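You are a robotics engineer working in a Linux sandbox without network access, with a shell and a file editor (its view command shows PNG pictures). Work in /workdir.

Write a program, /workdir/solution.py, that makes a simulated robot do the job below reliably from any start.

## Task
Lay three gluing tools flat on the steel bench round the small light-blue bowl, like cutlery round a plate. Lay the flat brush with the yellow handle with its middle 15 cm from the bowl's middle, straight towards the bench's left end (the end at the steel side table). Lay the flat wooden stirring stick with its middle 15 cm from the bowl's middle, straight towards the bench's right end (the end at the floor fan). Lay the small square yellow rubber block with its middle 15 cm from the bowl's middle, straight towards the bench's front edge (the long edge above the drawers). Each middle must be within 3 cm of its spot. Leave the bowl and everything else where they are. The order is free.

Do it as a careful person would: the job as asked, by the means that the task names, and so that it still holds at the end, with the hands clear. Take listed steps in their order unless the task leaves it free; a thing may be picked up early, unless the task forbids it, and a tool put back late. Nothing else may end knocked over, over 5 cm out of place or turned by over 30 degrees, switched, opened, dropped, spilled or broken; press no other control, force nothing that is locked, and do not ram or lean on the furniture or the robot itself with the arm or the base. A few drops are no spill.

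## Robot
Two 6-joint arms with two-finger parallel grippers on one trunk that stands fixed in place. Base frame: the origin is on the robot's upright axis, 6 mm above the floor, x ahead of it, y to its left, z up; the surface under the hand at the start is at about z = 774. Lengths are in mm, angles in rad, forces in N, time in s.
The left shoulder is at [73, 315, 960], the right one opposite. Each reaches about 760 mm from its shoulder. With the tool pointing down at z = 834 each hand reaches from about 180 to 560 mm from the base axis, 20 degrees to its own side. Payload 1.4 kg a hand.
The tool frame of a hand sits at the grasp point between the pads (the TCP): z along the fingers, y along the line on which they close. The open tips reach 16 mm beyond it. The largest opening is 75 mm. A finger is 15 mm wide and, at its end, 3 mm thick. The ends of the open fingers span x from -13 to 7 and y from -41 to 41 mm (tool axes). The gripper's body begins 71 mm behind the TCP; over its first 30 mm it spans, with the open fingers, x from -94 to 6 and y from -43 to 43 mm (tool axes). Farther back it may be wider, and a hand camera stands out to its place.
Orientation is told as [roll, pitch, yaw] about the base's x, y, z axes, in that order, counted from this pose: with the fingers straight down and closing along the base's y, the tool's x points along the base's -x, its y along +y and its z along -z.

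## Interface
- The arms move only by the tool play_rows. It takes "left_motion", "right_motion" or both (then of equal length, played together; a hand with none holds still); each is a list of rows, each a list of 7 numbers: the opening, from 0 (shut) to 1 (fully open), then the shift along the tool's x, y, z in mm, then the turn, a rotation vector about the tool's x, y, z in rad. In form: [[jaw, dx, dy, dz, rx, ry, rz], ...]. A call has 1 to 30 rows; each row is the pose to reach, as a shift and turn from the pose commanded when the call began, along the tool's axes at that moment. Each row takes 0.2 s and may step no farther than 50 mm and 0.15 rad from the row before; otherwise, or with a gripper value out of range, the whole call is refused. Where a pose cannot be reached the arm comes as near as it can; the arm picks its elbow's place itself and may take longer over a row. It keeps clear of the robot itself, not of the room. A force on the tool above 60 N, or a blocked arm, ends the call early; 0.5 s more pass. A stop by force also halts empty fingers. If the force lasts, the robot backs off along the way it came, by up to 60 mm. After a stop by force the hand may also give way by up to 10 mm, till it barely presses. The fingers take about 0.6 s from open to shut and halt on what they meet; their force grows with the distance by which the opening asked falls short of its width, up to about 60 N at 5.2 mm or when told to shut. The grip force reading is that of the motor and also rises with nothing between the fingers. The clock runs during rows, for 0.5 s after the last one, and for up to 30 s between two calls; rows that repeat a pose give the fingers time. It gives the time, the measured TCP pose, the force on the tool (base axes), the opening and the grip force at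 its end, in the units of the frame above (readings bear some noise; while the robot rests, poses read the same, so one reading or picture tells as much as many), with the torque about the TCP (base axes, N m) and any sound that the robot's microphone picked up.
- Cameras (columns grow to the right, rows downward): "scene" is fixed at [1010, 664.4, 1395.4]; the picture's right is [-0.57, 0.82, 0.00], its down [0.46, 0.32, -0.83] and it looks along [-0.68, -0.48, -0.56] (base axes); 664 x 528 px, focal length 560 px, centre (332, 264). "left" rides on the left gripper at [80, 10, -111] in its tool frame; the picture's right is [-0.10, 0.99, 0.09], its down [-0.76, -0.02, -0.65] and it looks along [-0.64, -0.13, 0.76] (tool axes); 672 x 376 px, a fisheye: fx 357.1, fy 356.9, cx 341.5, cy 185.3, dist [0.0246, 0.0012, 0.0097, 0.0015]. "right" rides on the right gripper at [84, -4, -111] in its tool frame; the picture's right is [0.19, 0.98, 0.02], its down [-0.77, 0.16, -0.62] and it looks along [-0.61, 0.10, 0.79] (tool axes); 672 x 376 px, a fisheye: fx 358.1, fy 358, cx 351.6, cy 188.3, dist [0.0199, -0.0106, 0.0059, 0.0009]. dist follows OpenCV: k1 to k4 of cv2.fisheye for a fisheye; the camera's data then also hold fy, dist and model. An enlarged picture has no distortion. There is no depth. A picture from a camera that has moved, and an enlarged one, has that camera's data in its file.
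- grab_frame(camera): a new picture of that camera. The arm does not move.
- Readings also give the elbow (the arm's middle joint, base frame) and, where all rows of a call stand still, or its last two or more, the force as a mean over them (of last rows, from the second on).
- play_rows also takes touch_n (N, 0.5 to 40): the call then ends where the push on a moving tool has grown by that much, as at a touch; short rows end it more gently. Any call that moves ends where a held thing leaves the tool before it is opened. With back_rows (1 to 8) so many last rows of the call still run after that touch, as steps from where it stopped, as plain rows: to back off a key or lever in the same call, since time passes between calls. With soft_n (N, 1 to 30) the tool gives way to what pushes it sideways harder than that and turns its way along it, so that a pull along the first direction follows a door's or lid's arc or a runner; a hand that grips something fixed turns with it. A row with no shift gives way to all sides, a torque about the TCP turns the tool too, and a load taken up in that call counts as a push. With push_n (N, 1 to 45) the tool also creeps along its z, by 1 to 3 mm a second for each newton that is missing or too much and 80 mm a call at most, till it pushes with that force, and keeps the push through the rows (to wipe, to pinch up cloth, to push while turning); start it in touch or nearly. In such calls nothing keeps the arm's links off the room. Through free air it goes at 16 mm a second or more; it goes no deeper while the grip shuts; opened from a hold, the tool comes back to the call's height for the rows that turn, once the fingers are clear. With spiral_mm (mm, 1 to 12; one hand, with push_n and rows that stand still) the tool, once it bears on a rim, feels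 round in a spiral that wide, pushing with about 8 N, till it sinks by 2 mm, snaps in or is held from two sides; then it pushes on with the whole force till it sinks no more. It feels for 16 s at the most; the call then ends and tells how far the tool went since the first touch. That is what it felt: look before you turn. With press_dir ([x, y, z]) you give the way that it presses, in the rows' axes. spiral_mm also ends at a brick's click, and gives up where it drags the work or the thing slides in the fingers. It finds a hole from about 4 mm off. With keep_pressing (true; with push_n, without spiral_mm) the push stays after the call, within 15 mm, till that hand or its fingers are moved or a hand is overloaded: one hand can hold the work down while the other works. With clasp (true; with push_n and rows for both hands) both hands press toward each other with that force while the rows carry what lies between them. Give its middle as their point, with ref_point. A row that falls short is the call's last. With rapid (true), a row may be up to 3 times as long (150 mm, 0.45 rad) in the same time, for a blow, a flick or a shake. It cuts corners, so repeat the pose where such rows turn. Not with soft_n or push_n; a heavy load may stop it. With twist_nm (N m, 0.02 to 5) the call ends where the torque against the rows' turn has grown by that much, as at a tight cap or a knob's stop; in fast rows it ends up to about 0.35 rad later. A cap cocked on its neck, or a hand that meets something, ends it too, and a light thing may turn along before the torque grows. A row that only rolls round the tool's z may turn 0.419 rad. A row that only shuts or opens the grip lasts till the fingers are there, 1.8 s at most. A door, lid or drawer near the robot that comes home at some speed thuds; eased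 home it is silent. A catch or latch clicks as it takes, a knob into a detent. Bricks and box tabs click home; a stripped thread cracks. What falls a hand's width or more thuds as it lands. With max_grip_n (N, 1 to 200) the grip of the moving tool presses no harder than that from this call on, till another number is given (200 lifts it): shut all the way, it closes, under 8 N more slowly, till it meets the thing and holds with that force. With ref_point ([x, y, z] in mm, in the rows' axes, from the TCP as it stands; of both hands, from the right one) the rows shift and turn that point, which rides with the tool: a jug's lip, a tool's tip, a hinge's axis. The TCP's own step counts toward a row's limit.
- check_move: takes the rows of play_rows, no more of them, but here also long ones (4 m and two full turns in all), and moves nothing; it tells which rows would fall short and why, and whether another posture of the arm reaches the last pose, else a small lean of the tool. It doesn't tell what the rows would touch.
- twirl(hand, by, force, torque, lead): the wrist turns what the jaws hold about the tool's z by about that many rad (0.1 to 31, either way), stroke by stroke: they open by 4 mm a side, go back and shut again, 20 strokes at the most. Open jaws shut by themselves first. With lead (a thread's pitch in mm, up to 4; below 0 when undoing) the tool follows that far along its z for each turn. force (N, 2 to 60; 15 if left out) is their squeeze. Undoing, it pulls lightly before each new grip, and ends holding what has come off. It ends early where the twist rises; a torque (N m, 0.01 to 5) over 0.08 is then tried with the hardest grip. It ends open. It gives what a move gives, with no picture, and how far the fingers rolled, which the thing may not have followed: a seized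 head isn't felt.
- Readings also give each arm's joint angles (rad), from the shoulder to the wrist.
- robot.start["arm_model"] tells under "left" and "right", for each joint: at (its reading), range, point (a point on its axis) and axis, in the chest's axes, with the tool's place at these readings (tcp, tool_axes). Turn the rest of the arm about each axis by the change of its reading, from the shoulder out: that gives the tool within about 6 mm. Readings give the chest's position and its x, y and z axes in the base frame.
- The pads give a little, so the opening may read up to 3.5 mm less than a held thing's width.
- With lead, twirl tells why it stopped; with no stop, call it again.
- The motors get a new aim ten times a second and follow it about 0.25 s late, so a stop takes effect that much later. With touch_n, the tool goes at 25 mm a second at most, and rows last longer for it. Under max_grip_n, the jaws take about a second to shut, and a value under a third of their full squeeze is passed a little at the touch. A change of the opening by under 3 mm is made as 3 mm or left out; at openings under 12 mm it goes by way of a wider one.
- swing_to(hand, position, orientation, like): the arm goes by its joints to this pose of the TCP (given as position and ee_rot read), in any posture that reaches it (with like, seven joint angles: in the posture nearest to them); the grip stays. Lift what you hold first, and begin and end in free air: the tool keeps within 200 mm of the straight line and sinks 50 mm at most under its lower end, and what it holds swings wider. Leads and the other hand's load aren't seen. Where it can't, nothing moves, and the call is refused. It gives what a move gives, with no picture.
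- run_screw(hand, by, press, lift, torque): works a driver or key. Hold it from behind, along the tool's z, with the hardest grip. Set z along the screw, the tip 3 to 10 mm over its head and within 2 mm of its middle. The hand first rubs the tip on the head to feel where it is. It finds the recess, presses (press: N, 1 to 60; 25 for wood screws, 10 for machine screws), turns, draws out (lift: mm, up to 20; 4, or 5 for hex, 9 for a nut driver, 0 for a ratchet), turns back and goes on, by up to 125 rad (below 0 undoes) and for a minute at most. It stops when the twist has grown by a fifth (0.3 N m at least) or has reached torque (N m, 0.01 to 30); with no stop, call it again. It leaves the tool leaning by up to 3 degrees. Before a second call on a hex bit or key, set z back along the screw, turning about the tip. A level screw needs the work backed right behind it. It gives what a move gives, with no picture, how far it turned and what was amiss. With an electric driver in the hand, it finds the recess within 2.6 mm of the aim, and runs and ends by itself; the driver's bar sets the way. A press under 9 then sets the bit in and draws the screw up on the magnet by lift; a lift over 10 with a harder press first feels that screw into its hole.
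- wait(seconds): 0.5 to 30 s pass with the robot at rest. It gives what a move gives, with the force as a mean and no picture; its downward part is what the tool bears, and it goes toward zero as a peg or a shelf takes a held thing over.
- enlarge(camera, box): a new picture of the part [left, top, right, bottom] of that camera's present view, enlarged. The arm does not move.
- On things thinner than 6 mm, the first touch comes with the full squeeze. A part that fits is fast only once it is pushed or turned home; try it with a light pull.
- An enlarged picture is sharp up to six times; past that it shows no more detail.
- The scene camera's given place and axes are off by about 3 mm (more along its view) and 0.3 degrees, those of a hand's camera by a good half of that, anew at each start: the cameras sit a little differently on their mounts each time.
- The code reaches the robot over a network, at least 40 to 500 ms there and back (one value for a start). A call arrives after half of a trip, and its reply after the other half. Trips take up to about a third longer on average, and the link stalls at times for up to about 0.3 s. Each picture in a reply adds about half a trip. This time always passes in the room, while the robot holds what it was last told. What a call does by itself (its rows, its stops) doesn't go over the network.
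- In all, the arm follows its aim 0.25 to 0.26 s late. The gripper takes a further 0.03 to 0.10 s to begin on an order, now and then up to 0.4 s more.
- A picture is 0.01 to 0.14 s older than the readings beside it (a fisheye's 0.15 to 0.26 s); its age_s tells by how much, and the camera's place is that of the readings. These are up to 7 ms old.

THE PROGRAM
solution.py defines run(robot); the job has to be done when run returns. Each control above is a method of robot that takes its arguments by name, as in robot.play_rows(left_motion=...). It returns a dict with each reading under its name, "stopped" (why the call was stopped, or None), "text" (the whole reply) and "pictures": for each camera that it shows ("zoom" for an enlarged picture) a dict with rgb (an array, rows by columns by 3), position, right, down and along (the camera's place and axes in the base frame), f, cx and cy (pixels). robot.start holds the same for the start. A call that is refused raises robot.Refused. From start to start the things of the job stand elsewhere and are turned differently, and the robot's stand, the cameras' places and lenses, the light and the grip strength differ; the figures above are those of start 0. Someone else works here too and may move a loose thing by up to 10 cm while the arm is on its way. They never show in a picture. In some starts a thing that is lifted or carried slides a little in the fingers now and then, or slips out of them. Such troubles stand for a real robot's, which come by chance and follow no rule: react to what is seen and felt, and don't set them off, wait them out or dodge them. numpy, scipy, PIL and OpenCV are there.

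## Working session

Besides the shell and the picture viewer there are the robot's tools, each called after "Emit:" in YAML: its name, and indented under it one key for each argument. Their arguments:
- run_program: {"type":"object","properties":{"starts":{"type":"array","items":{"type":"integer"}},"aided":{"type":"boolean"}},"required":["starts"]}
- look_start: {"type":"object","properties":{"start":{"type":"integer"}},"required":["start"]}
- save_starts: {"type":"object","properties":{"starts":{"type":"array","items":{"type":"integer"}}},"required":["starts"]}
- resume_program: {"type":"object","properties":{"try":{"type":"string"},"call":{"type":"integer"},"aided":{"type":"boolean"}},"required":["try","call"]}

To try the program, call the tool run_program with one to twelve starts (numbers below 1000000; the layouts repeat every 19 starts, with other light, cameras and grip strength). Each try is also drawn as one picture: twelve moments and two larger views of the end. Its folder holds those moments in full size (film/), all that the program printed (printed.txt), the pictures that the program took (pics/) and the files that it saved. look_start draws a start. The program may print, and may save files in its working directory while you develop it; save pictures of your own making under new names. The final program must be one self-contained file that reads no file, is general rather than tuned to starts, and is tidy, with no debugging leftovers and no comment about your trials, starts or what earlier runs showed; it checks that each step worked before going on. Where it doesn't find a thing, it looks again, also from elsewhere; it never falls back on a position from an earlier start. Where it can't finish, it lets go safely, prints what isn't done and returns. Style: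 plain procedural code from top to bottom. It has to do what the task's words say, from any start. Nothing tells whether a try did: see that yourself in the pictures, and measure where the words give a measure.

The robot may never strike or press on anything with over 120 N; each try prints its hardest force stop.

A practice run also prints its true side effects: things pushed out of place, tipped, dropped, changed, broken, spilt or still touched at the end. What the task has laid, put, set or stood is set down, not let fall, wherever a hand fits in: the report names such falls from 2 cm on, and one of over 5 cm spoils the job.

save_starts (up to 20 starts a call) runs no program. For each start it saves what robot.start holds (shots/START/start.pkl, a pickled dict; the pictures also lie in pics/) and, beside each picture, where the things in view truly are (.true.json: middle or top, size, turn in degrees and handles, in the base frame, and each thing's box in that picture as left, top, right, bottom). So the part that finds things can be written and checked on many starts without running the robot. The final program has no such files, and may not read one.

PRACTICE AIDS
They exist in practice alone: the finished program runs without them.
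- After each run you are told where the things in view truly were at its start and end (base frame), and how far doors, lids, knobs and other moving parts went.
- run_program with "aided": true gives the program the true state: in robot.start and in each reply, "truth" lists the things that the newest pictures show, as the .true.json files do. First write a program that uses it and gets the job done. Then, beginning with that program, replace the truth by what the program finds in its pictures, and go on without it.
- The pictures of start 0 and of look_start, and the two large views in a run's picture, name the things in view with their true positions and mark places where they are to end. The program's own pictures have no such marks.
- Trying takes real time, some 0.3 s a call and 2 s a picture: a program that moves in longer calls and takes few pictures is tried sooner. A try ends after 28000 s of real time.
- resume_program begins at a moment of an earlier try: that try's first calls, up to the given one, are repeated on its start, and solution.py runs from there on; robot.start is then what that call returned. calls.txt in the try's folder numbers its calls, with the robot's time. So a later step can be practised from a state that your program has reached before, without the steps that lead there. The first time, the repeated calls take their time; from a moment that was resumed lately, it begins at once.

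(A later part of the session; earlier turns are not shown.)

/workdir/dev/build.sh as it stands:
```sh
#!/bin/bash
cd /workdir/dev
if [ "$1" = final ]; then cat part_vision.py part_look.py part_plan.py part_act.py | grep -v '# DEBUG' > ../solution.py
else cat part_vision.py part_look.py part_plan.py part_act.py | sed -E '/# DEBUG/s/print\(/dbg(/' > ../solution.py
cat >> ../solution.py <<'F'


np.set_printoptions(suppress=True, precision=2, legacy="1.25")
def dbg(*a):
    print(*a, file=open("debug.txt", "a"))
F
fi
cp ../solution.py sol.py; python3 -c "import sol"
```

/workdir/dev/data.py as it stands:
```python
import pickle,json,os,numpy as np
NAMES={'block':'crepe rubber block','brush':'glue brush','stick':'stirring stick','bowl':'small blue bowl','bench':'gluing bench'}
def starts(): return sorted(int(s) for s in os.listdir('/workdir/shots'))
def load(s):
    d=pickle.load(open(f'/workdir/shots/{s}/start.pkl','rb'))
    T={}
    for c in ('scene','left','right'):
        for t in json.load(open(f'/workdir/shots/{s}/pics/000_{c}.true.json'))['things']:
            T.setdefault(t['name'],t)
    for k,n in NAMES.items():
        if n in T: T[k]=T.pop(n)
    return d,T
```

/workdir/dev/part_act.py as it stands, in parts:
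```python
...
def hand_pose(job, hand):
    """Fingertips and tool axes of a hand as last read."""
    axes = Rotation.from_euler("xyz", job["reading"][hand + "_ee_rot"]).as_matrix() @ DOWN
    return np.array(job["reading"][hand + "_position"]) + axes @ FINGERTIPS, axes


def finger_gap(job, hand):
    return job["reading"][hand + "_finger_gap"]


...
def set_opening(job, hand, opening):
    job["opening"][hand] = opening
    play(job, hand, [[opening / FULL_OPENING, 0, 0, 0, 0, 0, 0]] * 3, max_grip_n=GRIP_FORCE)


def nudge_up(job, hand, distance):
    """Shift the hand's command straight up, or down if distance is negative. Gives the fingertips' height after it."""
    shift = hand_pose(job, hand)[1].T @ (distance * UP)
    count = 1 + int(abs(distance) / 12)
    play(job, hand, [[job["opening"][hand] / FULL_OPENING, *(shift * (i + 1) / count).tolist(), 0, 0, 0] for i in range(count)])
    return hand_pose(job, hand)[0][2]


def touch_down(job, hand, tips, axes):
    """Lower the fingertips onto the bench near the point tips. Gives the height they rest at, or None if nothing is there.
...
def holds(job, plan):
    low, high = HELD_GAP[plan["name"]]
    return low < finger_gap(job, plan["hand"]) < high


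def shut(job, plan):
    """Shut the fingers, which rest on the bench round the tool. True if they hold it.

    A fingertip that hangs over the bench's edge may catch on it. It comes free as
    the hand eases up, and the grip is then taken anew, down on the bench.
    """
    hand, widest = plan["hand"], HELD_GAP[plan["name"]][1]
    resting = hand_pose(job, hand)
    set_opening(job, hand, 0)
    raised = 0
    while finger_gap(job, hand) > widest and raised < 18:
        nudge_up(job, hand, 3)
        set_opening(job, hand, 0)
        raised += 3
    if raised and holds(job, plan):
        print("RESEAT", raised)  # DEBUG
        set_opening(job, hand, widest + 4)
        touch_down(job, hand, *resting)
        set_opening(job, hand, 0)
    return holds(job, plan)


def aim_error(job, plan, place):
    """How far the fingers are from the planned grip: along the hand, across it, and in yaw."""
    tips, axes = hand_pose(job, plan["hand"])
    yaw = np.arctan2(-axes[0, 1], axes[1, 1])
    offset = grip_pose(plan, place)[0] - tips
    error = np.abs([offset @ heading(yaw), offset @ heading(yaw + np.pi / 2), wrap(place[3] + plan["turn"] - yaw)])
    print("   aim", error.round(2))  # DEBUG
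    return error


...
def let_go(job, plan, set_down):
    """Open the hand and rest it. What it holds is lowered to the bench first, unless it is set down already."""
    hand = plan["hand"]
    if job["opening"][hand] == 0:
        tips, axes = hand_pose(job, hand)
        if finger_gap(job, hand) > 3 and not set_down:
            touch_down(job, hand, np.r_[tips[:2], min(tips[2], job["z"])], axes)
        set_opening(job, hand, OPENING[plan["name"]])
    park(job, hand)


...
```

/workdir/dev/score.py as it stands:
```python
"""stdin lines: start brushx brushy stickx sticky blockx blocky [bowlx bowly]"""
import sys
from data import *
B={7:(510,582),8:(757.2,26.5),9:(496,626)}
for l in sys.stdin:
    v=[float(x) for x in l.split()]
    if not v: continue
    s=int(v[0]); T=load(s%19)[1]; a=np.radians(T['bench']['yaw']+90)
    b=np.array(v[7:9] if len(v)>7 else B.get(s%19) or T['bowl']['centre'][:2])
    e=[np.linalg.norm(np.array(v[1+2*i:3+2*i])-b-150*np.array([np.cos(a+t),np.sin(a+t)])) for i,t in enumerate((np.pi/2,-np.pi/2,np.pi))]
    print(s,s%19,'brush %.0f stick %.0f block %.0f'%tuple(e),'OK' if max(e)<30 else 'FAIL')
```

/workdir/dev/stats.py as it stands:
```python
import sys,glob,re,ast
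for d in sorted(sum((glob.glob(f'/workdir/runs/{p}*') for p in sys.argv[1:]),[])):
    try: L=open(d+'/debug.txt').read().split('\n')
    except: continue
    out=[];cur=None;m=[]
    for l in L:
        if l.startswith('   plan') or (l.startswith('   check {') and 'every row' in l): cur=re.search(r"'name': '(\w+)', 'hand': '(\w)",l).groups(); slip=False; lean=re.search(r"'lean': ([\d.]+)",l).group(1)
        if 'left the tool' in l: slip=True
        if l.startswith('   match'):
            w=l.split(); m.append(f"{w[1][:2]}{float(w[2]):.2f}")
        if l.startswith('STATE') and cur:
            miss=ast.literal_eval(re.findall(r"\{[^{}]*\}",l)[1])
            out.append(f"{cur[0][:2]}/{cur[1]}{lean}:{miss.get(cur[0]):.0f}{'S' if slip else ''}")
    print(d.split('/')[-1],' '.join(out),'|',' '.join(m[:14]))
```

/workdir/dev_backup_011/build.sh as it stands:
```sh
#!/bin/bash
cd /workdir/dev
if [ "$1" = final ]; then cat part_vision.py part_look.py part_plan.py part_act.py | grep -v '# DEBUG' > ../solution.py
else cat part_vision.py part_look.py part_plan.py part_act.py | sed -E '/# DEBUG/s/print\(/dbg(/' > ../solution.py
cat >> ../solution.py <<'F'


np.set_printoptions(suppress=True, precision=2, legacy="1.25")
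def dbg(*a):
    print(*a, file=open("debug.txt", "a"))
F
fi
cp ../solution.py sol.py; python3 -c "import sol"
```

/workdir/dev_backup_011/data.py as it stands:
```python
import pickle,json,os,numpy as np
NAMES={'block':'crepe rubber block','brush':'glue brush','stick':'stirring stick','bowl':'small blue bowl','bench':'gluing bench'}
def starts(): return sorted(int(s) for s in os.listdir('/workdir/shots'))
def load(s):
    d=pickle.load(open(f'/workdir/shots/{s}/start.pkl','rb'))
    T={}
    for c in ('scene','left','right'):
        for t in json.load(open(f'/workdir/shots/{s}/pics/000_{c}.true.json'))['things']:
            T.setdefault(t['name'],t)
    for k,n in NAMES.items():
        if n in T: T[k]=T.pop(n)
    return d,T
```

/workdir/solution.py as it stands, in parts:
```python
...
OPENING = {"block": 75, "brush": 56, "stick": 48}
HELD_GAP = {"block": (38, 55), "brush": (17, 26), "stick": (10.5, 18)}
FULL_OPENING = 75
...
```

```bash
cd /workdir/dev && python3 score.py <<'E'
42 526 229 551 -79 384 59
4 535 229 556 -83 389 65
23 531 219 553 -75 388 63
61 528 220 552 -87 388 52
80 527 229 553 -80 391 61
118 522 228 551 -82 383 63
137 530 219 550 -82 385 63
156 531 220 549 -86 384 61
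12 627 123 593 -176 461 -4
19 579 255 575 -47 421 110
20 533 179 559 -117 388 5
37 561 244 587 -51 417 81
E
python3 stats.py 016 | cut -d'|' -f1; cd ..; grep -c RESEAT runs/016*/debug.txt; f=$(grep -l RESEAT runs/016*/debug.txt | head -1); grep -B22 -A22 RESEAT $f | cut -c1-200 | grep -v "near"
```

```text
42 4 brush 13 stick 6 block 4 OK
4 4 brush 16 stick 10 block 10 OK
23 4 brush 6 stick 11 block 8 OK
61 4 brush 5 stick 6 block 4 OK
80 4 brush 13 stick 7 block 7 OK
118 4 brush 13 stick 5 block 8 OK
137 4 brush 6 stick 4 block 8 OK
156 4 brush 7 stick 3 block 6 OK
12 12 brush 6 stick 4 block 6 OK
19 0 brush 6 stick 8 block 4 OK
20 1 brush 9 stick 4 block 10 OK
37 18 brush 2 stick 8 block 4 OK
016_start118 bl/l0.31:11 br/l0.31:13 st/r0.31:7 
016_start12 bl/l0.31:6 br/l0.42:20 br/l0.42:2 st/r0.31:216S st/r0.31:2 
016_start137 bl/l0.31:7 br/l0.31:18 br/l0.31:5 st/r0.31:6 
016_start156 bl/l0.31:5 br/l0.31:19 br/l0.31:4 st/r0.31:2 
016_start19 bl/l0.31:2 br/l0.31:2 st/r0.31:8 
016_start20 bl/l0.16:11 br/l0.31:19 br/l0.31:1 st/r0.31:1 
016_start23 bl/l0.31:6 br/l0.31:17 br/l0.31:6 st/r0.31:10 
016_start37 bl/l0.31:4 br/l0.31:1 st/r0.42:5 
016_start4 bl/l0.31:10 br/l0.31:13 st/r0.31:4 
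016_start42 bl/l0.31:18 bl/l0.31:2 br/l0.31:11 st/r0.31:8 
016_start61 bl/l0.31:16 bl/r0.31:4 br/l0.31:16 br/l0.31:6 st/r0.31:7 
016_start80 bl/l0.31:8 br/l0.31:13 st/r0.31:10 
runs/016_start118/debug.txt:0
runs/016_start12/debug.txt:0
runs/016_start137/debug.txt:0
runs/016_start156/debug.txt:0
runs/016_start19/debug.txt:0
runs/016_start20/debug.txt:0
runs/016_start23/debug.txt:0
runs/016_start37/debug.txt:0
runs/016_start4/debug.txt:0
runs/016_start42/debug.txt:0
runs/016_start61/debug.txt:0
runs/016_start80/debug.txt:0
```

```bash
cd /workdir; for s in 42 156 12; do echo == $s; awk '/plan.*brush/{c++} c==1' runs/016_start$s/debug.txt | grep -v -E "near|bowl" | cut -c1-170 | head -28; done; cat > dev/variant_wide.py <<'E'


# EXPERIMENT: full opening
def opening_for(job, name):
    return FULL_OPENING
E
cat dev/variant_wide.py >> solution.py
```

```text
== 42
   plan {'name': 'brush', 'hand': 'left', 'turn': 0, 'lean': 0.31, 'grip': -48, 'slack': 15, 'end': array([525.38, 217.57, 782.11,   0.06]), 'cost': 3.54}
   check every row is in reach
       82.5 left [261.2 479.2 880.4] [-0.005, -0.3, -0.073] [-0.9, -2.8, 0.2] 56.2  []
       85.1 left [296.2 484.1 829. ] [0.007, -0.333, -0.068] [-0.8, 1.8, 2.4] 56.2  []
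   aim [ 2.61 10.6   0.1 ]
       88.3 left [298.6 491.8 820.8] [0.0, -0.305, -0.155] [-2.2, -3.2, 0.1] 56.2  []
   aim [2.01 3.22 0.  ]
       92.5 left [298.7 497.3 785.8] [-0.002, -0.316, -0.152] [0.2, -1.8, 2.3] 56.2  []
       93.3 left [298.9 497.4 780.4] [-0.003, -0.314, -0.15] [1.7, 0.4, 3.5] 56.2  []
       94.2 left [299.1 497.3 779.4] [-0.004, -0.316, -0.152] [-0.6, -1.2, 5.6] 56.2  []
       95.0 left [299.1 497.3 779. ] [-0.004, -0.316, -0.152] [-1.7, -1.5, 9.1] 56.2  []
       95.8 left [299.2 497.3 779.8] [-0.004, -0.316, -0.15] [0.6, 0.0, 2.6] 56.2  []
   aim [5.2  4.11 0.  ]
       101.5 left [299.9 503.5 781.3] [0.016, -0.321, -0.15] [-0.6, 2.0, 2.3] 24.2  []
   shift [-0.09 10.39 -3.12  0.  ]
       102.7 left [293.8 495.3 814. ] [-0.016, -0.302, -0.147] [1.3, 0.5, -3.0] 24.2  []
       107.3 left [365.9 219.2 818.5] [-0.004, -0.332, 0.05] [-3.5, 1.1, -0.6] 24.2  []
       109.7 left [482.8 224.9 815.5] [0.007, -0.318, 0.07] [-1.4, 0.5, 2.3] 24.2  []
       110.8 left [485.8 225.2 803.6] [0.005, -0.321, 0.066] [1.0, -0.4, 2.6] 23.9  []
       112.4 left [484.5 225.  781.2] [-0.003, -0.323, 0.063] [-0.2, -1.2, 4.0] 23.9  []
       113.2 left [485.  224.6 780.7] [-0.003, -0.324, 0.063] [1.1, -0.6, 6.0] 23.9  []
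       114.0 left [484.9 224.6 780.2] [-0.003, -0.324, 0.063] [-0.5, 0.0, 8.2] 23.9  []
       114.8 left [484.9 224.6 781.2] [-0.005, -0.324, 0.063] [1.6, -0.3, 4.1] 23.9  []
       116.2 left [482.6 237.1 781.8] [0.025, -0.311, 0.06] [-1.6, 3.2, 5.0] 55.6  []
       117.8 left [476.7 230.  811.3] [0.007, -0.284, 0.051] [-0.3, 0.5, -2.5] 55.9  []
       119.0 left [457.7 233.2 885.3] [0.007, -0.321, 0.065] [5.2, -0.8, -1.6] 55.9  []
       121.0 left [320.6 299.  969.9] [0.01, -0.11, 0.009] [3.0, -1.2, 1.8] 74.9  []
   survey scene block [382.97  59.47 780.73   0.14]
== 156
   plan {'name': 'brush', 'hand': 'left', 'turn': 0, 'lean': 0.31, 'grip': -48, 'slack': 15, 'end': array([533.41, 219.81, 781.27,   0.06]), 'cost': 3.52}
   check every row is in reach
       52.3 left [267.3 482.2 880.1] [-0.009, -0.305, -0.071] [-2.4, -3.6, -0.1] 55.7  []
       55.1 left [306.3 485.6 827.5] [0.003, -0.328, -0.082] [-0.4, 1.9, 2.2] 55.7  []
   aim [ 2.51 10.94  0.07]
       58.6 left [303.3 494.  819.6] [0.004, -0.307, -0.152] [-0.2, -2.7, -0.9] 55.7  []
   aim [0.6  3.46 0.  ]
       63.1 left [304.7 500.1 784.7] [0.009, -0.314, -0.15] [-1.1, -2.0, 2.3] 55.7  []
       64.0 left [304.5 499.9 780. ] [0.007, -0.314, -0.15] [-0.8, -0.9, 2.7] 55.7  []
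       64.9 left [304.6 499.7 779.6] [0.007, -0.314, -0.15] [-1.4, -1.4, 6.5] 55.7  []
       65.8 left [304.5 499.6 779.4] [0.007, -0.314, -0.15] [-3.0, -0.9, 11.0] 55.7  []
       66.7 left [304.4 499.9 780.1] [0.007, -0.314, -0.15] [2.5, 0.4, 1.8] 55.7  []
   aim [7.48 4.32 0.01]
       72.6 left [305.4 504.4 781.3] [0.019, -0.318, -0.152] [1.0, 1.7, 2.2] 22.7  []
   shift [-4.97 10.79 -1.89  0.  ]
       73.9 left [298.7 499.2 814. ] [-0.009, -0.298, -0.145] [0.1, -0.1, -2.9] 22.7  []
       78.8 left [374.4 222.3 820.1] [-0.005, -0.328, 0.059] [-5.8, 3.5, 0.4] 22.7  []
       81.2 left [488.5 226.3 817.5] [0.005, -0.328, 0.071] [-4.9, 0.0, -0.2] 22.7  []
       82.2 left [490.2 227.1 802.7] [0.002, -0.314, 0.063] [-8.2, 0.7, 0.7] 22.7  []
       84.0 left [489.2 228.8 781.4] [0.002, -0.314, 0.063] [0.5, -1.1, 1.9] 22.7  []
       84.9 left [489.3 228.8 780.9] [0.002, -0.314, 0.063] [2.0, -0.8, 4.7] 22.7  []
       85.8 left [489.2 228.7 780.3] [0.002, -0.314, 0.063] [-0.1, -0.5, 7.1] 22.7  []
       86.7 left [489.2 228.5 781. ] [0.0, -0.314, 0.063] [0.5, -1.2, 4.2] 22.7  []
       88.2 left [486.4 241.6 781.9] [0.033, -0.302, 0.066] [-0.2, 2.6, 4.2] 55.4  []
       89.9 left [483.4 235.8 811.3] [0.012, -0.288, 0.061] [-0.8, 0.0, -3.6] 55.7  []
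       91.2 left [461.3 236.7 884.3] [0.019, -0.314, 0.068] [-1.2, 0.8, -1.3] 55.7  []
       93.3 left [320.7 299.  969.7] [0.009, -0.108, 0.0] [4.8, -1.3, 2.1] 74.6  []
   survey scene block [391.68  64.89 780.33   0.16]
== 12
   plan {'name': 'brush', 'hand': 'left', 'turn': 0, 'lean': 0.42, 'grip': -48, 'slack': 15, 'end': array([623.16, 129.07, 778.88,  -0.1 ]), 'cost': 2.16}
   check every row is in reach
       48.9 left [507.2 334.5 876.7] [0.004, -0.398, -0.073] [-5.9, -1.3, 0.4] 56.2  []
       51.7 left [547.8 334.5 821.6] [-0.005, -0.421, -0.056] [-6.3, 0.0, 0.8] 56.2  []
   aim [5.19 9.2  0.02]
       55.0 left [555.9 324.6 823.2] [-0.007, -0.431, -0.07] [-5.0, 0.6, -0.3] 56.2  []
   aim [5.87 0.58 0.01]
       59.6 left [553.5 324.6 783.2] [0.002, -0.431, -0.082] [1.8, 0.6, 1.4] 56.2  []
       60.6 left [553.2 324.6 777.9] [0.002, -0.429, -0.082] [3.2, 0.1, 2.3] 56.2  []
       61.5 left [553.  324.6 777.2] [0.002, -0.429, -0.082] [-1.0, -0.3, 5.3] 55.8  []
       62.4 left [553.  324.7 777.1] [0.004, -0.429, -0.082] [-0.7, -0.3, 7.4] 55.8  []
       63.3 left [553.1 324.3 777.7] [0.007, -0.429, -0.084] [-0.6, -0.1, 3.2] 55.8  []
   aim [2.79 0.33 0.  ]
       68.7 left [552.9 325.2 777.1] [0.009, -0.428, -0.084] [-3.2, 0.1, 2.1] 22.2  []
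   shift [  4.43 -10.01  -1.83   0.  ]
       70.0 left [546.5 325.4 804. ] [0.005, -0.395, -0.086] [0.0, 0.2, -3.0] 21.4  []
       73.8 left [550.7 126.9 823.6] [-0.007, -0.441, -0.099] [-9.6, 4.5, -0.8] 21.4  []
       75.1 left [581.2 120.7 814.2] [0.002, -0.422, -0.103] [-10.3, 3.3, -1.5] 21.4  []
       76.2 left [584.8 123.9 801.4] [0.0, -0.422, -0.1] [-0.4, -0.3, 2.6] 21.4  []
       77.9 left [596.3 119.5 790.8] [-0.011, -0.48, -0.103] [2.3, -0.2, 4.1] 21.4  []
       78.9 left [598.3 119.4 787.9] [-0.012, -0.488, -0.101] [-1.3, 0.6, 3.3] 21.4  []
       79.8 left [599.8 119.1 787. ] [-0.014, -0.496, -0.101] [0.0, -0.9, 3.8] 21.4  []
       80.7 left [599.9 119.2 786.6] [-0.014, -0.496, -0.101] [3.8, -2.0, 7.4] 21.4  []
       81.8 left [597.2 120.  788.7] [-0.01, -0.484, -0.103] [-2.7, 0.6, 0.5] 21.4  []
       83.4 left [587.4 123.4 785.5] [0.0, -0.442, -0.108] [-2.8, 1.4, 0.8] 55.8  []
       84.9 left [579.2 127.2 803.8] [0.012, -0.391, -0.112] [0.1, 0.1, -2.8] 55.8  []
       86.2 left [565.3 129.3 883.4] [-0.003, -0.445, -0.11] [4.1, -0.5, -1.1] 55.8  []
       89.2 left [304.5 207.4 966.8] [0.002, -0.122, -0.338] [1.8, -0.2, 0.2] 74.5  []
```

Emit:
run_program:
  starts: [42,4,156,12]
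  aided: false

```text
start 42: the program ran to its end; ended at 461 s after 368 calls; force stops 0; side effects: none; picture: runs/017_start42/film.png
truly, at the start (base frame, mm): glue brush middle [341.0, 479.0, 782.0], turned -5.0 degrees; gluing bench middle [767.0, -116.0, 386.0], turned -86.0 degrees; stirring stick middle [367.0, -288.0, 780.0], turned -30.0 degrees; crepe rubber block middle [270.0, 231.0, 788.0], turned 110.0 degrees; small blue bowl middle [536.0, 66.0, 801.0], turned -86.0 degrees
truly, at the end (base frame, mm): glue brush middle [341.0, 479.0, 782.0], turned -5.0 degrees; gluing bench middle [767.0, -116.0, 386.0], turned -86.0 degrees; stirring stick middle [552.0, -80.0, 780.0], turned 4.0 degrees; crepe rubber block middle [385.0, 60.0, 788.0], turned -175.0 degrees; open upper on the side table middle [358.0, 746.0, 796.0]; blue foam offcut middle [565.0, -407.0, 778.0]; screw cap middle [695.0, -284.0, 979.0], turned 27.0 degrees; small blue bowl middle [536.0, 66.0, 801.0], turned -86.0 degrees; bottle of glue middle [695.0, -284.0, 880.0], turned 27.0 degrees; top drawer middle [393.0, -477.0, 645.0], slid to 0.0 (shut 0.0, open 360.0)
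truly, parts that move: top drawer slides from 0 (shut) to 360 (open) mm: 0 at the start, 0 to 0 on the way, 0 at the end; middle drawer slides from 0 (shut) to 360 (open) mm: 0 at the start, 0 to 0 on the way, 0 at the end
I didn't get hold of the brush.
I didn't get hold of the brush.
I didn't get hold of the brush.
I didn't get hold of the brush.
I didn't get hold of the brush.
I didn't get hold of the brush.
I didn't get hold of the brush.
Done: the block lies 3 mm from its spot.
Not done: the brush lies 318 mm from its spot.
Done: the stick lies 6 mm from its spot.

start 4: the program ran to its end; ended at 156 s after 120 calls; force stops 0; side effects: none; picture: runs/017_start4/film.png
truly, at the start (base frame, mm): glue brush middle [341.0, 479.0, 782.0], turned -5.0 degrees; gluing bench middle [767.0, -116.0, 386.0], turned -86.0 degrees; stirring stick middle [367.0, -288.0, 780.0], turned -30.0 degrees; crepe rubber block middle [270.0, 231.0, 788.0], turned 110.0 degrees; small blue bowl middle [536.0, 66.0, 801.0], turned -86.0 degrees
truly, at the end (base frame, mm): glue brush middle [532.0, 219.0, 782.0], turned 8.0 degrees; gluing bench middle [767.0, -116.0, 386.0], turned -86.0 degrees; stirring stick middle [556.0, -81.0, 780.0], turned 5.0 degrees; crepe rubber block middle [391.0, 64.0, 788.0], turned -171.0 degrees; small blue bowl middle [536.0, 66.0, 801.0], turned -86.0 degrees; blue foam offcut middle [565.0, -407.0, 778.0]; screw cap middle [695.0, -284.0, 979.0], turned 27.0 degrees; bottle of glue middle [695.0, -284.0, 880.0], turned 27.0 degrees; top drawer middle [393.0, -477.0, 645.0], slid to 0.0 (shut 0.0, open 360.0)
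truly, parts that move: top drawer slides from 0 (shut) to 360 (open) mm: 0 at the start, 0 to 0 on the way, 0 at the end; middle drawer slides from 0 (shut) to 360 (open) mm: 0 at the start, 0 to 0 on the way, 0 at the end
Done: the block lies 9 mm from its spot.
Done: the brush lies 4 mm from its spot.
Done: the stick lies 5 mm from its spot.

start 156: the program ran to its end; ended at 466 s after 340 calls; force stops 0; side effects: none; picture: runs/017_start156/film.png
truly, at the start (base frame, mm): glue brush middle [341.0, 479.0, 782.0], turned -5.0 degrees; gluing bench middle [767.0, -116.0, 386.0], turned -86.0 degrees; stirring stick middle [367.0, -288.0, 780.0], turned -30.0 degrees; crepe rubber block middle [270.0, 231.0, 788.0], turned 110.0 degrees; open upper on the side table middle [358.0, 746.0, 796.0]; small blue bowl middle [536.0, 66.0, 801.0], turned -86.0 degrees; screw cap middle [695.0, -284.0, 979.0], turned 27.0 degrees; bottle of glue middle [695.0, -284.0, 880.0], turned 27.0 degrees; blue foam offcut middle [565.0, -407.0, 778.0]
truly, at the end (base frame, mm): glue brush middle [341.0, 479.0, 782.0], turned -5.0 degrees; gluing bench middle [767.0, -116.0, 386.0], turned -86.0 degrees; stirring stick middle [547.0, -85.0, 780.0], turned 5.0 degrees; crepe rubber block middle [381.0, 64.0, 788.0], turned -171.0 degrees; open upper on the side table middle [358.0, 746.0, 796.0]; blue foam offcut middle [565.0, -407.0, 778.0]; screw cap middle [695.0, -284.0, 979.0], turned 27.0 degrees; small blue bowl middle [536.0, 66.0, 801.0], turned -86.0 degrees; bottle of glue middle [695.0, -284.0, 880.0], turned 27.0 degrees; top drawer middle [393.0, -477.0, 645.0], slid to 0.0 (shut 0.0, open 360.0)
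truly, parts that move: top drawer slides from 0 (shut) to 360 (open) mm: 0 at the start, 0 to 0 on the way, 0 at the end; middle drawer slides from 0 (shut) to 360 (open) mm: 0 at the start, 0 to 0 on the way, 0 at the end
I didn't get hold of the brush.
I didn't get hold of the brush.
I didn't get hold of the brush.
I didn't get hold of the brush.
I didn't get hold of the brush.
I didn't get hold of the brush.
I didn't get hold of the brush.
Done: the block lies 9 mm from its spot.
Not done: the brush lies 318 mm from its spot.
Done: the stick lies 1 mm from its spot.

start 12: the program ran to its end; ended at 192 s after 129 calls; force stops 0; side effects: none; picture: runs/017_start12/film.png
truly, at the start (base frame, mm): glue brush middle [598.0, 325.0, 783.0], turned -4.0 degrees; gluing bench middle [795.0, -318.0, 387.0], turned -96.0 degrees; stirring stick middle [411.0, -275.0, 781.0], turned -20.0 degrees; crepe rubber block middle [344.0, 120.0, 789.0], turned 145.0 degrees; open upper on the side table middle [540.0, 602.0, 797.0]; small blue bowl middle [606.0, -24.0, 802.0], turned -96.0 degrees
truly, at the end (base frame, mm): glue brush middle [633.0, 118.0, 783.0], turned -4.0 degrees; gluing bench middle [795.0, -318.0, 387.0], turned -96.0 degrees; stirring stick middle [593.0, -176.0, 781.0], turned -7.0 degrees; crepe rubber block middle [461.0, -6.0, 789.0], turned 176.0 degrees; small blue bowl middle [606.0, -24.0, 802.0], turned -96.0 degrees
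truly, parts that move: top drawer slides from 0 (shut) to 360 (open) mm: 0 at the start, 0 to 0 on the way, 0 at the end
I didn't get hold of the brush.
Done: the block lies 4 mm from its spot.
Done: the brush lies 10 mm from its spot.
Done: the stick lies 3 mm from its spot.
```

```bash
cd /workdir; for s in 42 12 4; do echo == $s; awk '/plan.*brush/{c++} c==1' runs/017_start$s/debug.txt | grep -v -E "near|bowl" | cut -c1-190 | head -36; done
```

```text
== 42
   plan {'name': 'brush', 'hand': 'left', 'turn': 0, 'lean': 0.31, 'grip': -48, 'slack': 15, 'end': array([526.87, 216.98, 781.16,   0.06]), 'cost': 3.68}
   check every row is in reach
       85.7 left [261.8 481.3 882.5] [0.004, -0.312, -0.07] [3.0, 1.3, 1.2] 74.9  []
       88.3 left [293.6 478.8 824.1] [-0.007, -0.324, -0.075] [0.5, 2.7, 2.1] 74.9  []
   aim [ 3.98 15.66  0.08]
       91.4 left [297.1 492.6 819.8] [0.002, -0.306, -0.16] [-0.5, -2.3, -0.9] 74.9  []
   aim [0.62 2.83 0.  ]
       95.6 left [299.5 497.9 784.8] [0.007, -0.313, -0.161] [0.5, 0.2, 2.3] 74.9  []
       96.4 left [299.3 497.8 779.5] [0.007, -0.313, -0.161] [0.9, 1.1, 2.5] 74.9  []
       97.2 left [299.1 498.  779.1] [0.005, -0.313, -0.161] [-0.2, -0.4, 7.2] 74.9  []
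       98.0 left [299.1 497.8 778.7] [0.005, -0.314, -0.16] [-2.4, -1.0, 10.7] 74.9  []
       98.8 left [299.1 497.9 779.7] [0.005, -0.314, -0.159] [2.1, 0.7, 2.2] 74.9  []
   aim [4.19 4.57 0.01]
       107.5 left [298.4 493.3 779.2] [-0.024, -0.325, -0.145] [-0.8, 1.5, 1.1] 49.1  []
       108.8 left [298.4 493.5 779.5] [-0.026, -0.326, -0.144] [0.9, 1.5, -0.9] 48.9  []
       110.0 left [298.4 493.6 779.5] [-0.026, -0.326, -0.143] [0.7, 1.7, -1.6] 48.6  []
       110.8 left [298.6 493.4 779.7] [-0.026, -0.326, -0.143] [1.0, 1.2, -2.5] 48.6  []
       112.0 left [298.6 493.4 779.7] [-0.026, -0.326, -0.143] [1.9, 1.6, -2.3] 48.6  []
       112.8 left [298.6 493.4 779.9] [-0.026, -0.326, -0.143] [1.2, 3.0, -4.9] 48.6  []
       114.0 left [298.6 493.5 779.8] [-0.026, -0.326, -0.143] [1.4, 2.0, -3.9] 48.6  []
       114.8 left [298.4 493.3 780.2] [-0.026, -0.326, -0.143] [2.5, 3.6, -8.1] 48.6  []
       116.0 left [298.5 493.3 780.1] [-0.026, -0.326, -0.143] [1.7, 2.7, -7.4] 48.4  []
       116.8 left [298.2 492.9 780.4] [-0.028, -0.325, -0.141] [2.5, 2.9, -9.6] 48.4  []
       118.0 left [298.2 493.  780.4] [-0.028, -0.325, -0.141] [2.1, 2.5, -10.3] 48.4  []
       119.0 left [297.7 492.4 780.5] [-0.03, -0.321, -0.142] [0.2, 1.2, -12.2] 48.1  []
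       120.2 left [297.9 492.5 780.6] [-0.03, -0.323, -0.141] [1.0, 3.0, -13.6] 48.1  []
       121.2 left [297.9 492.5 780.6] [-0.03, -0.323, -0.141] [2.8, 2.4, -13.6] 48.1  []
       122.1 left [298.5 493.3 780.2] [-0.026, -0.325, -0.141] [2.1, 3.3, -9.2] 47.8  []
       122.9 left [298.7 493.6 779.9] [-0.024, -0.325, -0.143] [1.1, 3.4, -5.8] 47.8  []
       123.7 left [298.2 493.  780.4] [-0.028, -0.323, -0.142] [1.7, 2.8, -10.5] 47.8  []
       125.1 left [295.  492.6 786. ] [-0.026, -0.314, -0.143] [-1.8, 0.4, -3.0] 55.9  []
       126.5 left [295.4 492.1 829.6] [-0.026, -0.312, -0.145] [0.4, -0.3, -2.3] 55.9  []
       127.7 left [266.4 496.8 880.4] [-0.018, -0.302, -0.152] [1.6, -0.6, -3.4] 55.9  []
       130.1 left [259.4 468.2 969.8] [-0.008, -0.122, 0.697] [-5.2, -2.8, -3.7] 74.9  []
   survey scene block [384.26  60.82 781.16   0.1 ]
   survey scene brush [339.89 476.08 781.16   6.21]
== 12
   plan {'name': 'brush', 'hand': 'left', 'turn': 0, 'lean': 0.42, 'grip': -48, 'slack': 15, 'end': array([623.12, 129.13, 778.93,  -0.1 ]), 'cost': 2.16}
   check every row is in reach
       51.3 left [508.2 334.9 880.6] [0.01, -0.4, -0.077] [-7.1, -1.9, -0.8] 74.9  []
       54.4 left [547.4 333.7 822.8] [-0.004, -0.421, -0.052] [-6.4, -1.1, 0.5] 74.9  []
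   aim [4.33 8.18 0.03]
       57.9 left [554.2 325.2 821.9] [0.0, -0.428, -0.077] [-8.9, -0.2, -0.4] 74.9  []
   aim [3.61 0.11 0.01]
       62.5 left [554.  325.2 782.7] [0.0, -0.428, -0.078] [-2.5, -0.3, 2.5] 74.9  []
       63.5 left [553.9 325.2 777.8] [0.0, -0.428, -0.078] [-2.4, 0.2, 2.1] 74.9  []
       64.4 left [554.7 325.3 775.1] [0.002, -0.43, -0.082] [1.8, 1.0, 3.5] 74.9  []
       65.3 left [554.8 325.  774.6] [-0.002, -0.431, -0.08] [1.6, 1.6, 6.9] 74.9  []
       66.2 left [554.7 324.9 774.4] [-0.002, -0.431, -0.08] [-0.5, 1.0, 8.9] 74.9  []
       67.4 left [554.8 324.9 775.3] [-0.002, -0.431, -0.08] [2.0, 1.0, 3.4] 74.9  []
   aim [4.15 1.53 0.  ]
       77.0 left [555.9 336.6 775.3] [-0.011, -0.44, -0.056] [-5.5, 4.6, 1.3] 42.1  []
       77.9 left [556.  336.8 775.6] [-0.009, -0.44, -0.056] [-3.5, 5.6, 0.0] 42.1  []
       79.2 left [556.  336.8 775.6] [-0.009, -0.44, -0.056] [-3.8, 5.1, 0.5] 41.7  []
       80.1 left [556.  336.8 775.8] [-0.009, -0.44, -0.056] [-3.8, 4.7, -1.0] 41.7  []
       81.4 left [556.  336.9 775.8] [-0.009, -0.44, -0.056] [-3.8, 4.4, -1.2] 41.7  []
       82.3 left [556.  336.8 776.1] [-0.009, -0.44, -0.056] [-3.4, 5.7, -2.6] 41.7  []
       83.7 left [556.  336.8 776. ] [-0.009, -0.44, -0.056] [-3.7, 4.3, -2.6] 41.7  []
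       84.6 left [556.  336.8 776.3] [-0.009, -0.44, -0.056] [-4.2, 4.5, -5.4] 41.7  []
       85.9 left [556.  336.8 776.2] [-0.009, -0.44, -0.056] [-3.4, 4.3, -5.2] 41.7  []
       86.8 left [556.  336.8 776.4] [-0.009, -0.44, -0.056] [-3.4, 4.4, -5.8] 41.7  []
       88.1 left [556.  336.8 776.4] [-0.009, -0.44, -0.056] [-3.6, 4.7, -5.2] 41.7  []
       89.1 left [556.  336.8 776.6] [-0.009, -0.44, -0.056] [-4.1, 5.2, -6.5] 41.7  []
       90.4 left [556.  336.8 776.5] [-0.009, -0.44, -0.056] [-4.7, 5.1, -6.5] 41.7  []
       91.5 left [556.  336.8 776.5] [-0.009, -0.44, -0.056] [-2.8, 5.5, -7.5] 41.7  []
       92.4 left [556.  336.8 776.2] [-0.009, -0.44, -0.056] [-2.2, 4.9, -4.2] 41.7  []
       93.3 left [556.  336.8 776. ] [-0.009, -0.44, -0.056] [-3.3, 5.2, -2.9] 41.7  []
       94.3 left [556.  336.9 776.5] [-0.009, -0.438, -0.056] [-6.7, 4.8, -7.1] 41.7  []
       95.8 left [553.9 328.1 778.5] [0.012, -0.428, -0.083] [-1.9, 0.9, -2.6] 55.8  []
       97.5 left [549.2 326.3 821.9] [0.002, -0.4, -0.084] [1.1, 0.8, -3.0] 55.8  []
       98.8 left [531.5 327.2 884.8] [0.011, -0.44, -0.087] [8.2, 1.2, 0.0] 55.8  []
       101.4 left [319.7 302.6 966.8] [-0.007, -0.112, -0.005] [3.4, 1.1, -0.1] 74.5  []
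   survey scene block [461.92  -2.28 778.93  -0.05]
== 4
   plan {'name': 'brush', 'hand': 'left', 'turn': 0, 'lean': 0.31, 'grip': -48, 'slack': 15, 'end': array([533.02, 214.12, 780.77,   0.07]), 'cost': 3.85}
   check every row is in reach
       46.2 left [263.6 481.4 880.1] [-0.005, -0.305, -0.096] [-1.8, -2.5, 0.1] 75.0  []
       48.7 left [295.4 484.1 826.9] [0.005, -0.337, -0.096] [-0.6, -1.2, 2.3] 75.0  []
   aim [ 5.84 11.94  0.06]
       51.8 left [301.3 492.8 819.2] [-0.003, -0.309, -0.152] [-2.0, -3.1, 0.9] 75.0  []
   aim [0.76 3.3  0.  ]
       56.0 left [302.4 498.  783. ] [0.002, -0.311, -0.153] [3.9, 2.0, -0.1] 75.0  []
       56.8 left [303.3 498.7 779.6] [0.005, -0.314, -0.155] [0.3, 0.4, 2.6] 75.0  []
       57.6 left [303.1 498.9 779.1] [0.005, -0.314, -0.155] [-1.0, 0.0, 5.5] 75.0  []
       58.4 left [303.2 499.  778.7] [0.004, -0.316, -0.154] [-2.4, -0.6, 10.5] 75.0  []
       59.1 left [303.4 498.7 779.5] [0.004, -0.316, -0.154] [0.5, 0.6, 2.7] 75.0  []
   aim [6.07 4.33 0.01]
       64.4 left [303.3 504.1 781.3] [0.021, -0.311, -0.15] [-1.2, 0.1, 2.1] 22.8  []
   shift [ 3.74 11.75 -2.08  0.  ]
       65.6 left [296.9 497.2 813.1] [-0.01, -0.29, -0.145] [1.6, 2.1, -4.6] 22.8  []
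       70.4 left [372.5 216.2 820.7] [-0.005, -0.331, 0.056] [-3.8, 2.7, -0.2] 22.8  []
       72.8 left [495.2 222.6 814.2] [0.01, -0.323, 0.066] [-10.1, 1.7, -0.1] 22.8  []
       73.8 left [497.4 223.  803.4] [0.002, -0.318, 0.072] [0.8, 0.2, 1.3] 22.8  []
       75.4 left [493.8 222.6 781. ] [-0.005, -0.314, 0.068] [-1.1, -1.0, 3.8] 22.8  []
       76.1 left [493.8 222.6 780.6] [-0.007, -0.314, 0.068] [-1.6, -0.1, 4.5] 22.8  []
       76.9 left [493.7 222.3 780.2] [-0.009, -0.314, 0.068] [-0.5, 0.4, 7.6] 22.8  []
       77.7 left [493.7 222.4 781. ] [-0.009, -0.314, 0.068] [-2.1, 0.5, 4.2] 22.8  []
       79.0 left [495.9 227.1 782.3] [0.0, -0.323, 0.064] [-0.8, 1.6, 2.6] 55.8  []
       80.6 left [488.5 227.6 809.4] [0.005, -0.291, 0.063] [0.6, -0.8, -2.6] 55.8  []
       81.8 left [471.8 226.  882.9] [-0.005, -0.328, 0.066] [6.5, -0.3, -0.4] 55.8  []
       83.7 left [305.4 206.5 970.8] [0.003, -0.113, -0.338] [3.0, -1.1, 2.1] 74.8  []
   survey scene block [393.14  63.74 779.73   0.16]
   match brush 0.893 [534.45 228.89 779.73   0.16] [ 0.68  0.42 -0.9 ] False
   match brush 0.662 [475.19 220.18 779.73   3.31] [ 0.68  0.43 -0.9 ] False
   survey scene brush [534.45 228.89 779.73   0.16]
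   survey scene stick [ 366.22 -287.05  779.73    2.62]
```

```bash
cd /workdir/dev && python3 - <<'E'
s=open('part_act.py').read()
a=s.index('def shut(job'); b=s.index('def aim_error')
s=s[:a]+'''def shut(job, plan):
    """Shut the fingers, which rest on the bench round the tool. True if they hold it.

    A fingertip that hangs over the bench's edge may catch on it. The fingers then
    close in on the tool a little higher up, and take it anew down on the bench.
    """
    hand, widest = plan["hand"], HELD_GAP[plan["name"]][1]
    tips, axes = hand_pose(job, hand)
    opening = job["opening"][hand]
    set_opening(job, hand, 0)
    for hover in (3, 6):
        if finger_gap(job, hand) < widest:
            break
        set_opening(job, hand, opening)
        for _ in range(8):
            if nudge_up(job, hand, 2) > tips[2] + hover:
                break
        set_opening(job, hand, 0)
        if holds(job, plan):
            print("RESEAT", hover)  # DEBUG
            set_opening(job, hand, widest + 4)
            touch_down(job, hand, tips, axes)
            set_opening(job, hand, 0)
    return holds(job, plan)


'''+s[b:]
old='''        set_opening(job, hand, OPENING[plan["name"]])
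'''
assert old in s
s=s.replace(old,'''        set_opening(job, hand, float(np.clip(finger_gap(job, hand) + 20, OPENING[plan["name"]], FULL_OPENING)))
''')
open('part_act.py','w').write(s)
E
./build.sh; cat variant_wide.py >> ../solution.py
```

```text
(no output)
```

Emit:
run_program:
  starts: [42,156,12,23]
  aided: false

```text
start 42: the program ran to its end; ended at 318 s after 289 calls; force stops 0; side effects: glue brush on the floor; glue brush was dropped, not set down; picture: runs/018_start42/film.png
truly, at the start (base frame, mm): glue brush middle [341.0, 479.0, 782.0], turned -5.0 degrees; gluing bench middle [767.0, -116.0, 386.0], turned -86.0 degrees; stirring stick middle [367.0, -288.0, 780.0], turned -30.0 degrees; crepe rubber block middle [270.0, 231.0, 788.0], turned 110.0 degrees; small blue bowl middle [536.0, 66.0, 801.0], turned -86.0 degrees
truly, at the end (base frame, mm): gluing bench middle [767.0, -116.0, 386.0], turned -86.0 degrees; stirring stick middle [550.0, -78.0, 780.0], turned 5.0 degrees; crepe rubber block middle [385.0, 55.0, 788.0], turned -173.0 degrees; open upper on the side table middle [358.0, 746.0, 796.0]; top drawer middle [393.0, -477.0, 645.0], slid to 0.0 (shut 0.0, open 360.0); blue foam offcut middle [565.0, -407.0, 778.0]
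truly, parts that move: top drawer slides from 0 (shut) to 360 (open) mm: 0 at the start, 0 to 0 on the way, 0 at the end; middle drawer slides from 0 (shut) to 360 (open) mm: 0 at the start, 0 to 0 on the way, 0 at the end
The brush didn't get to its spot in the fingers.
Done: the block lies 3 mm from its spot.
Not done: the brush; I can't find it.
Done: the stick lies 7 mm from its spot.

start 156: the program ran to its end; ended at 198 s after 139 calls; force stops 0; side effects: none; picture: runs/018_start156/film.png
truly, at the start (base frame, mm): glue brush middle [341.0, 479.0, 782.0], turned -5.0 degrees; gluing bench middle [767.0, -116.0, 386.0], turned -86.0 degrees; stirring stick middle [367.0, -288.0, 780.0], turned -30.0 degrees; crepe rubber block middle [270.0, 231.0, 788.0], turned 110.0 degrees; open upper on the side table middle [358.0, 746.0, 796.0]; small blue bowl middle [536.0, 66.0, 801.0], turned -86.0 degrees; screw cap middle [695.0, -284.0, 979.0], turned 27.0 degrees; bottle of glue middle [695.0, -284.0, 880.0], turned 27.0 degrees; blue foam offcut middle [565.0, -407.0, 778.0]
truly, at the end (base frame, mm): glue brush middle [532.0, 221.0, 782.0], turned 8.0 degrees; gluing bench middle [767.0, -116.0, 386.0], turned -86.0 degrees; stirring stick middle [547.0, -84.0, 780.0], turned 5.0 degrees; crepe rubber block middle [383.0, 65.0, 788.0], turned -171.0 degrees; small blue bowl middle [536.0, 66.0, 801.0], turned -86.0 degrees; blue foam offcut middle [565.0, -407.0, 778.0]; screw cap middle [695.0, -284.0, 979.0], turned 27.0 degrees; bottle of glue middle [695.0, -284.0, 880.0], turned 27.0 degrees; top drawer middle [393.0, -477.0, 645.0], slid to 0.0 (shut 0.0, open 360.0)
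truly, parts that move: top drawer slides from 0 (shut) to 360 (open) mm: 0 at the start, 0 to 0 on the way, 0 at the end; middle drawer slides from 0 (shut) to 360 (open) mm: 0 at the start, 0 to 0 on the way, 0 at the end
Done: the block lies 8 mm from its spot.
Done: the brush lies 5 mm from its spot.
Done: the stick lies 1 mm from its spot.

start 12: the program ran to its end; ended at 195 s after 135 calls; force stops 0; side effects: none; picture: runs/018_start12/film.png
truly, at the start (base frame, mm): glue brush middle [598.0, 325.0, 783.0], turned -4.0 degrees; gluing bench middle [795.0, -318.0, 387.0], turned -96.0 degrees; stirring stick middle [411.0, -275.0, 781.0], turned -20.0 degrees; crepe rubber block middle [344.0, 120.0, 789.0], turned 145.0 degrees; open upper on the side table middle [540.0, 602.0, 797.0]; small blue bowl middle [606.0, -24.0, 802.0], turned -96.0 degrees
truly, at the end (base frame, mm): glue brush middle [629.0, 123.0, 783.0], turned -5.0 degrees; gluing bench middle [795.0, -318.0, 387.0], turned -96.0 degrees; stirring stick middle [593.0, -177.0, 781.0], turned -7.0 degrees; crepe rubber block middle [461.0, -4.0, 789.0], turned 176.0 degrees; small blue bowl middle [606.0, -24.0, 802.0], turned -96.0 degrees
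truly, parts that move: top drawer slides from 0 (shut) to 360 (open) mm: 0 at the start, 0 to 0 on the way, 0 at the end
Done: the block lies 5 mm from its spot.
Done: the brush lies 3 mm from its spot.
Done: the stick lies 3 mm from its spot.

start 23: the program ran to its end; ended at 191 s after 137 calls; force stops 0; side effects: none; picture: runs/018_start23/film.png
truly, at the start (base frame, mm): glue brush middle [341.0, 479.0, 782.0], turned -5.0 degrees; gluing bench middle [767.0, -116.0, 386.0], turned -86.0 degrees; stirring stick middle [367.0, -288.0, 780.0], turned -30.0 degrees; crepe rubber block middle [270.0, 231.0, 788.0], turned 110.0 degrees; open upper on the side table middle [358.0, 746.0, 796.0]; small blue bowl middle [536.0, 66.0, 801.0], turned -86.0 degrees
truly, at the end (base frame, mm): glue brush middle [529.0, 220.0, 782.0], turned 7.0 degrees; gluing bench middle [767.0, -116.0, 386.0], turned -86.0 degrees; stirring stick middle [551.0, -76.0, 780.0], turned 4.0 degrees; crepe rubber block middle [387.0, 66.0, 788.0], turned -173.0 degrees; small blue bowl middle [536.0, 66.0, 801.0], turned -86.0 degrees; blue foam offcut middle [565.0, -407.0, 778.0]; bottle of glue middle [695.0, -284.0, 880.0], turned 27.0 degrees; top drawer middle [393.0, -477.0, 645.0], slid to 0.0 (shut 0.0, open 360.0)
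truly, parts that move: top drawer slides from 0 (shut) to 360 (open) mm: 0 at the start, 0 to 0 on the way, 0 at the end; middle drawer slides from 0 (shut) to 360 (open) mm: 0 at the start, 0 to 0 on the way, 0 at the end
Done: the block lies 9 mm from its spot.
Done: the brush lies 5 mm from its spot.
Done: the stick lies 8 mm from its spot.
```

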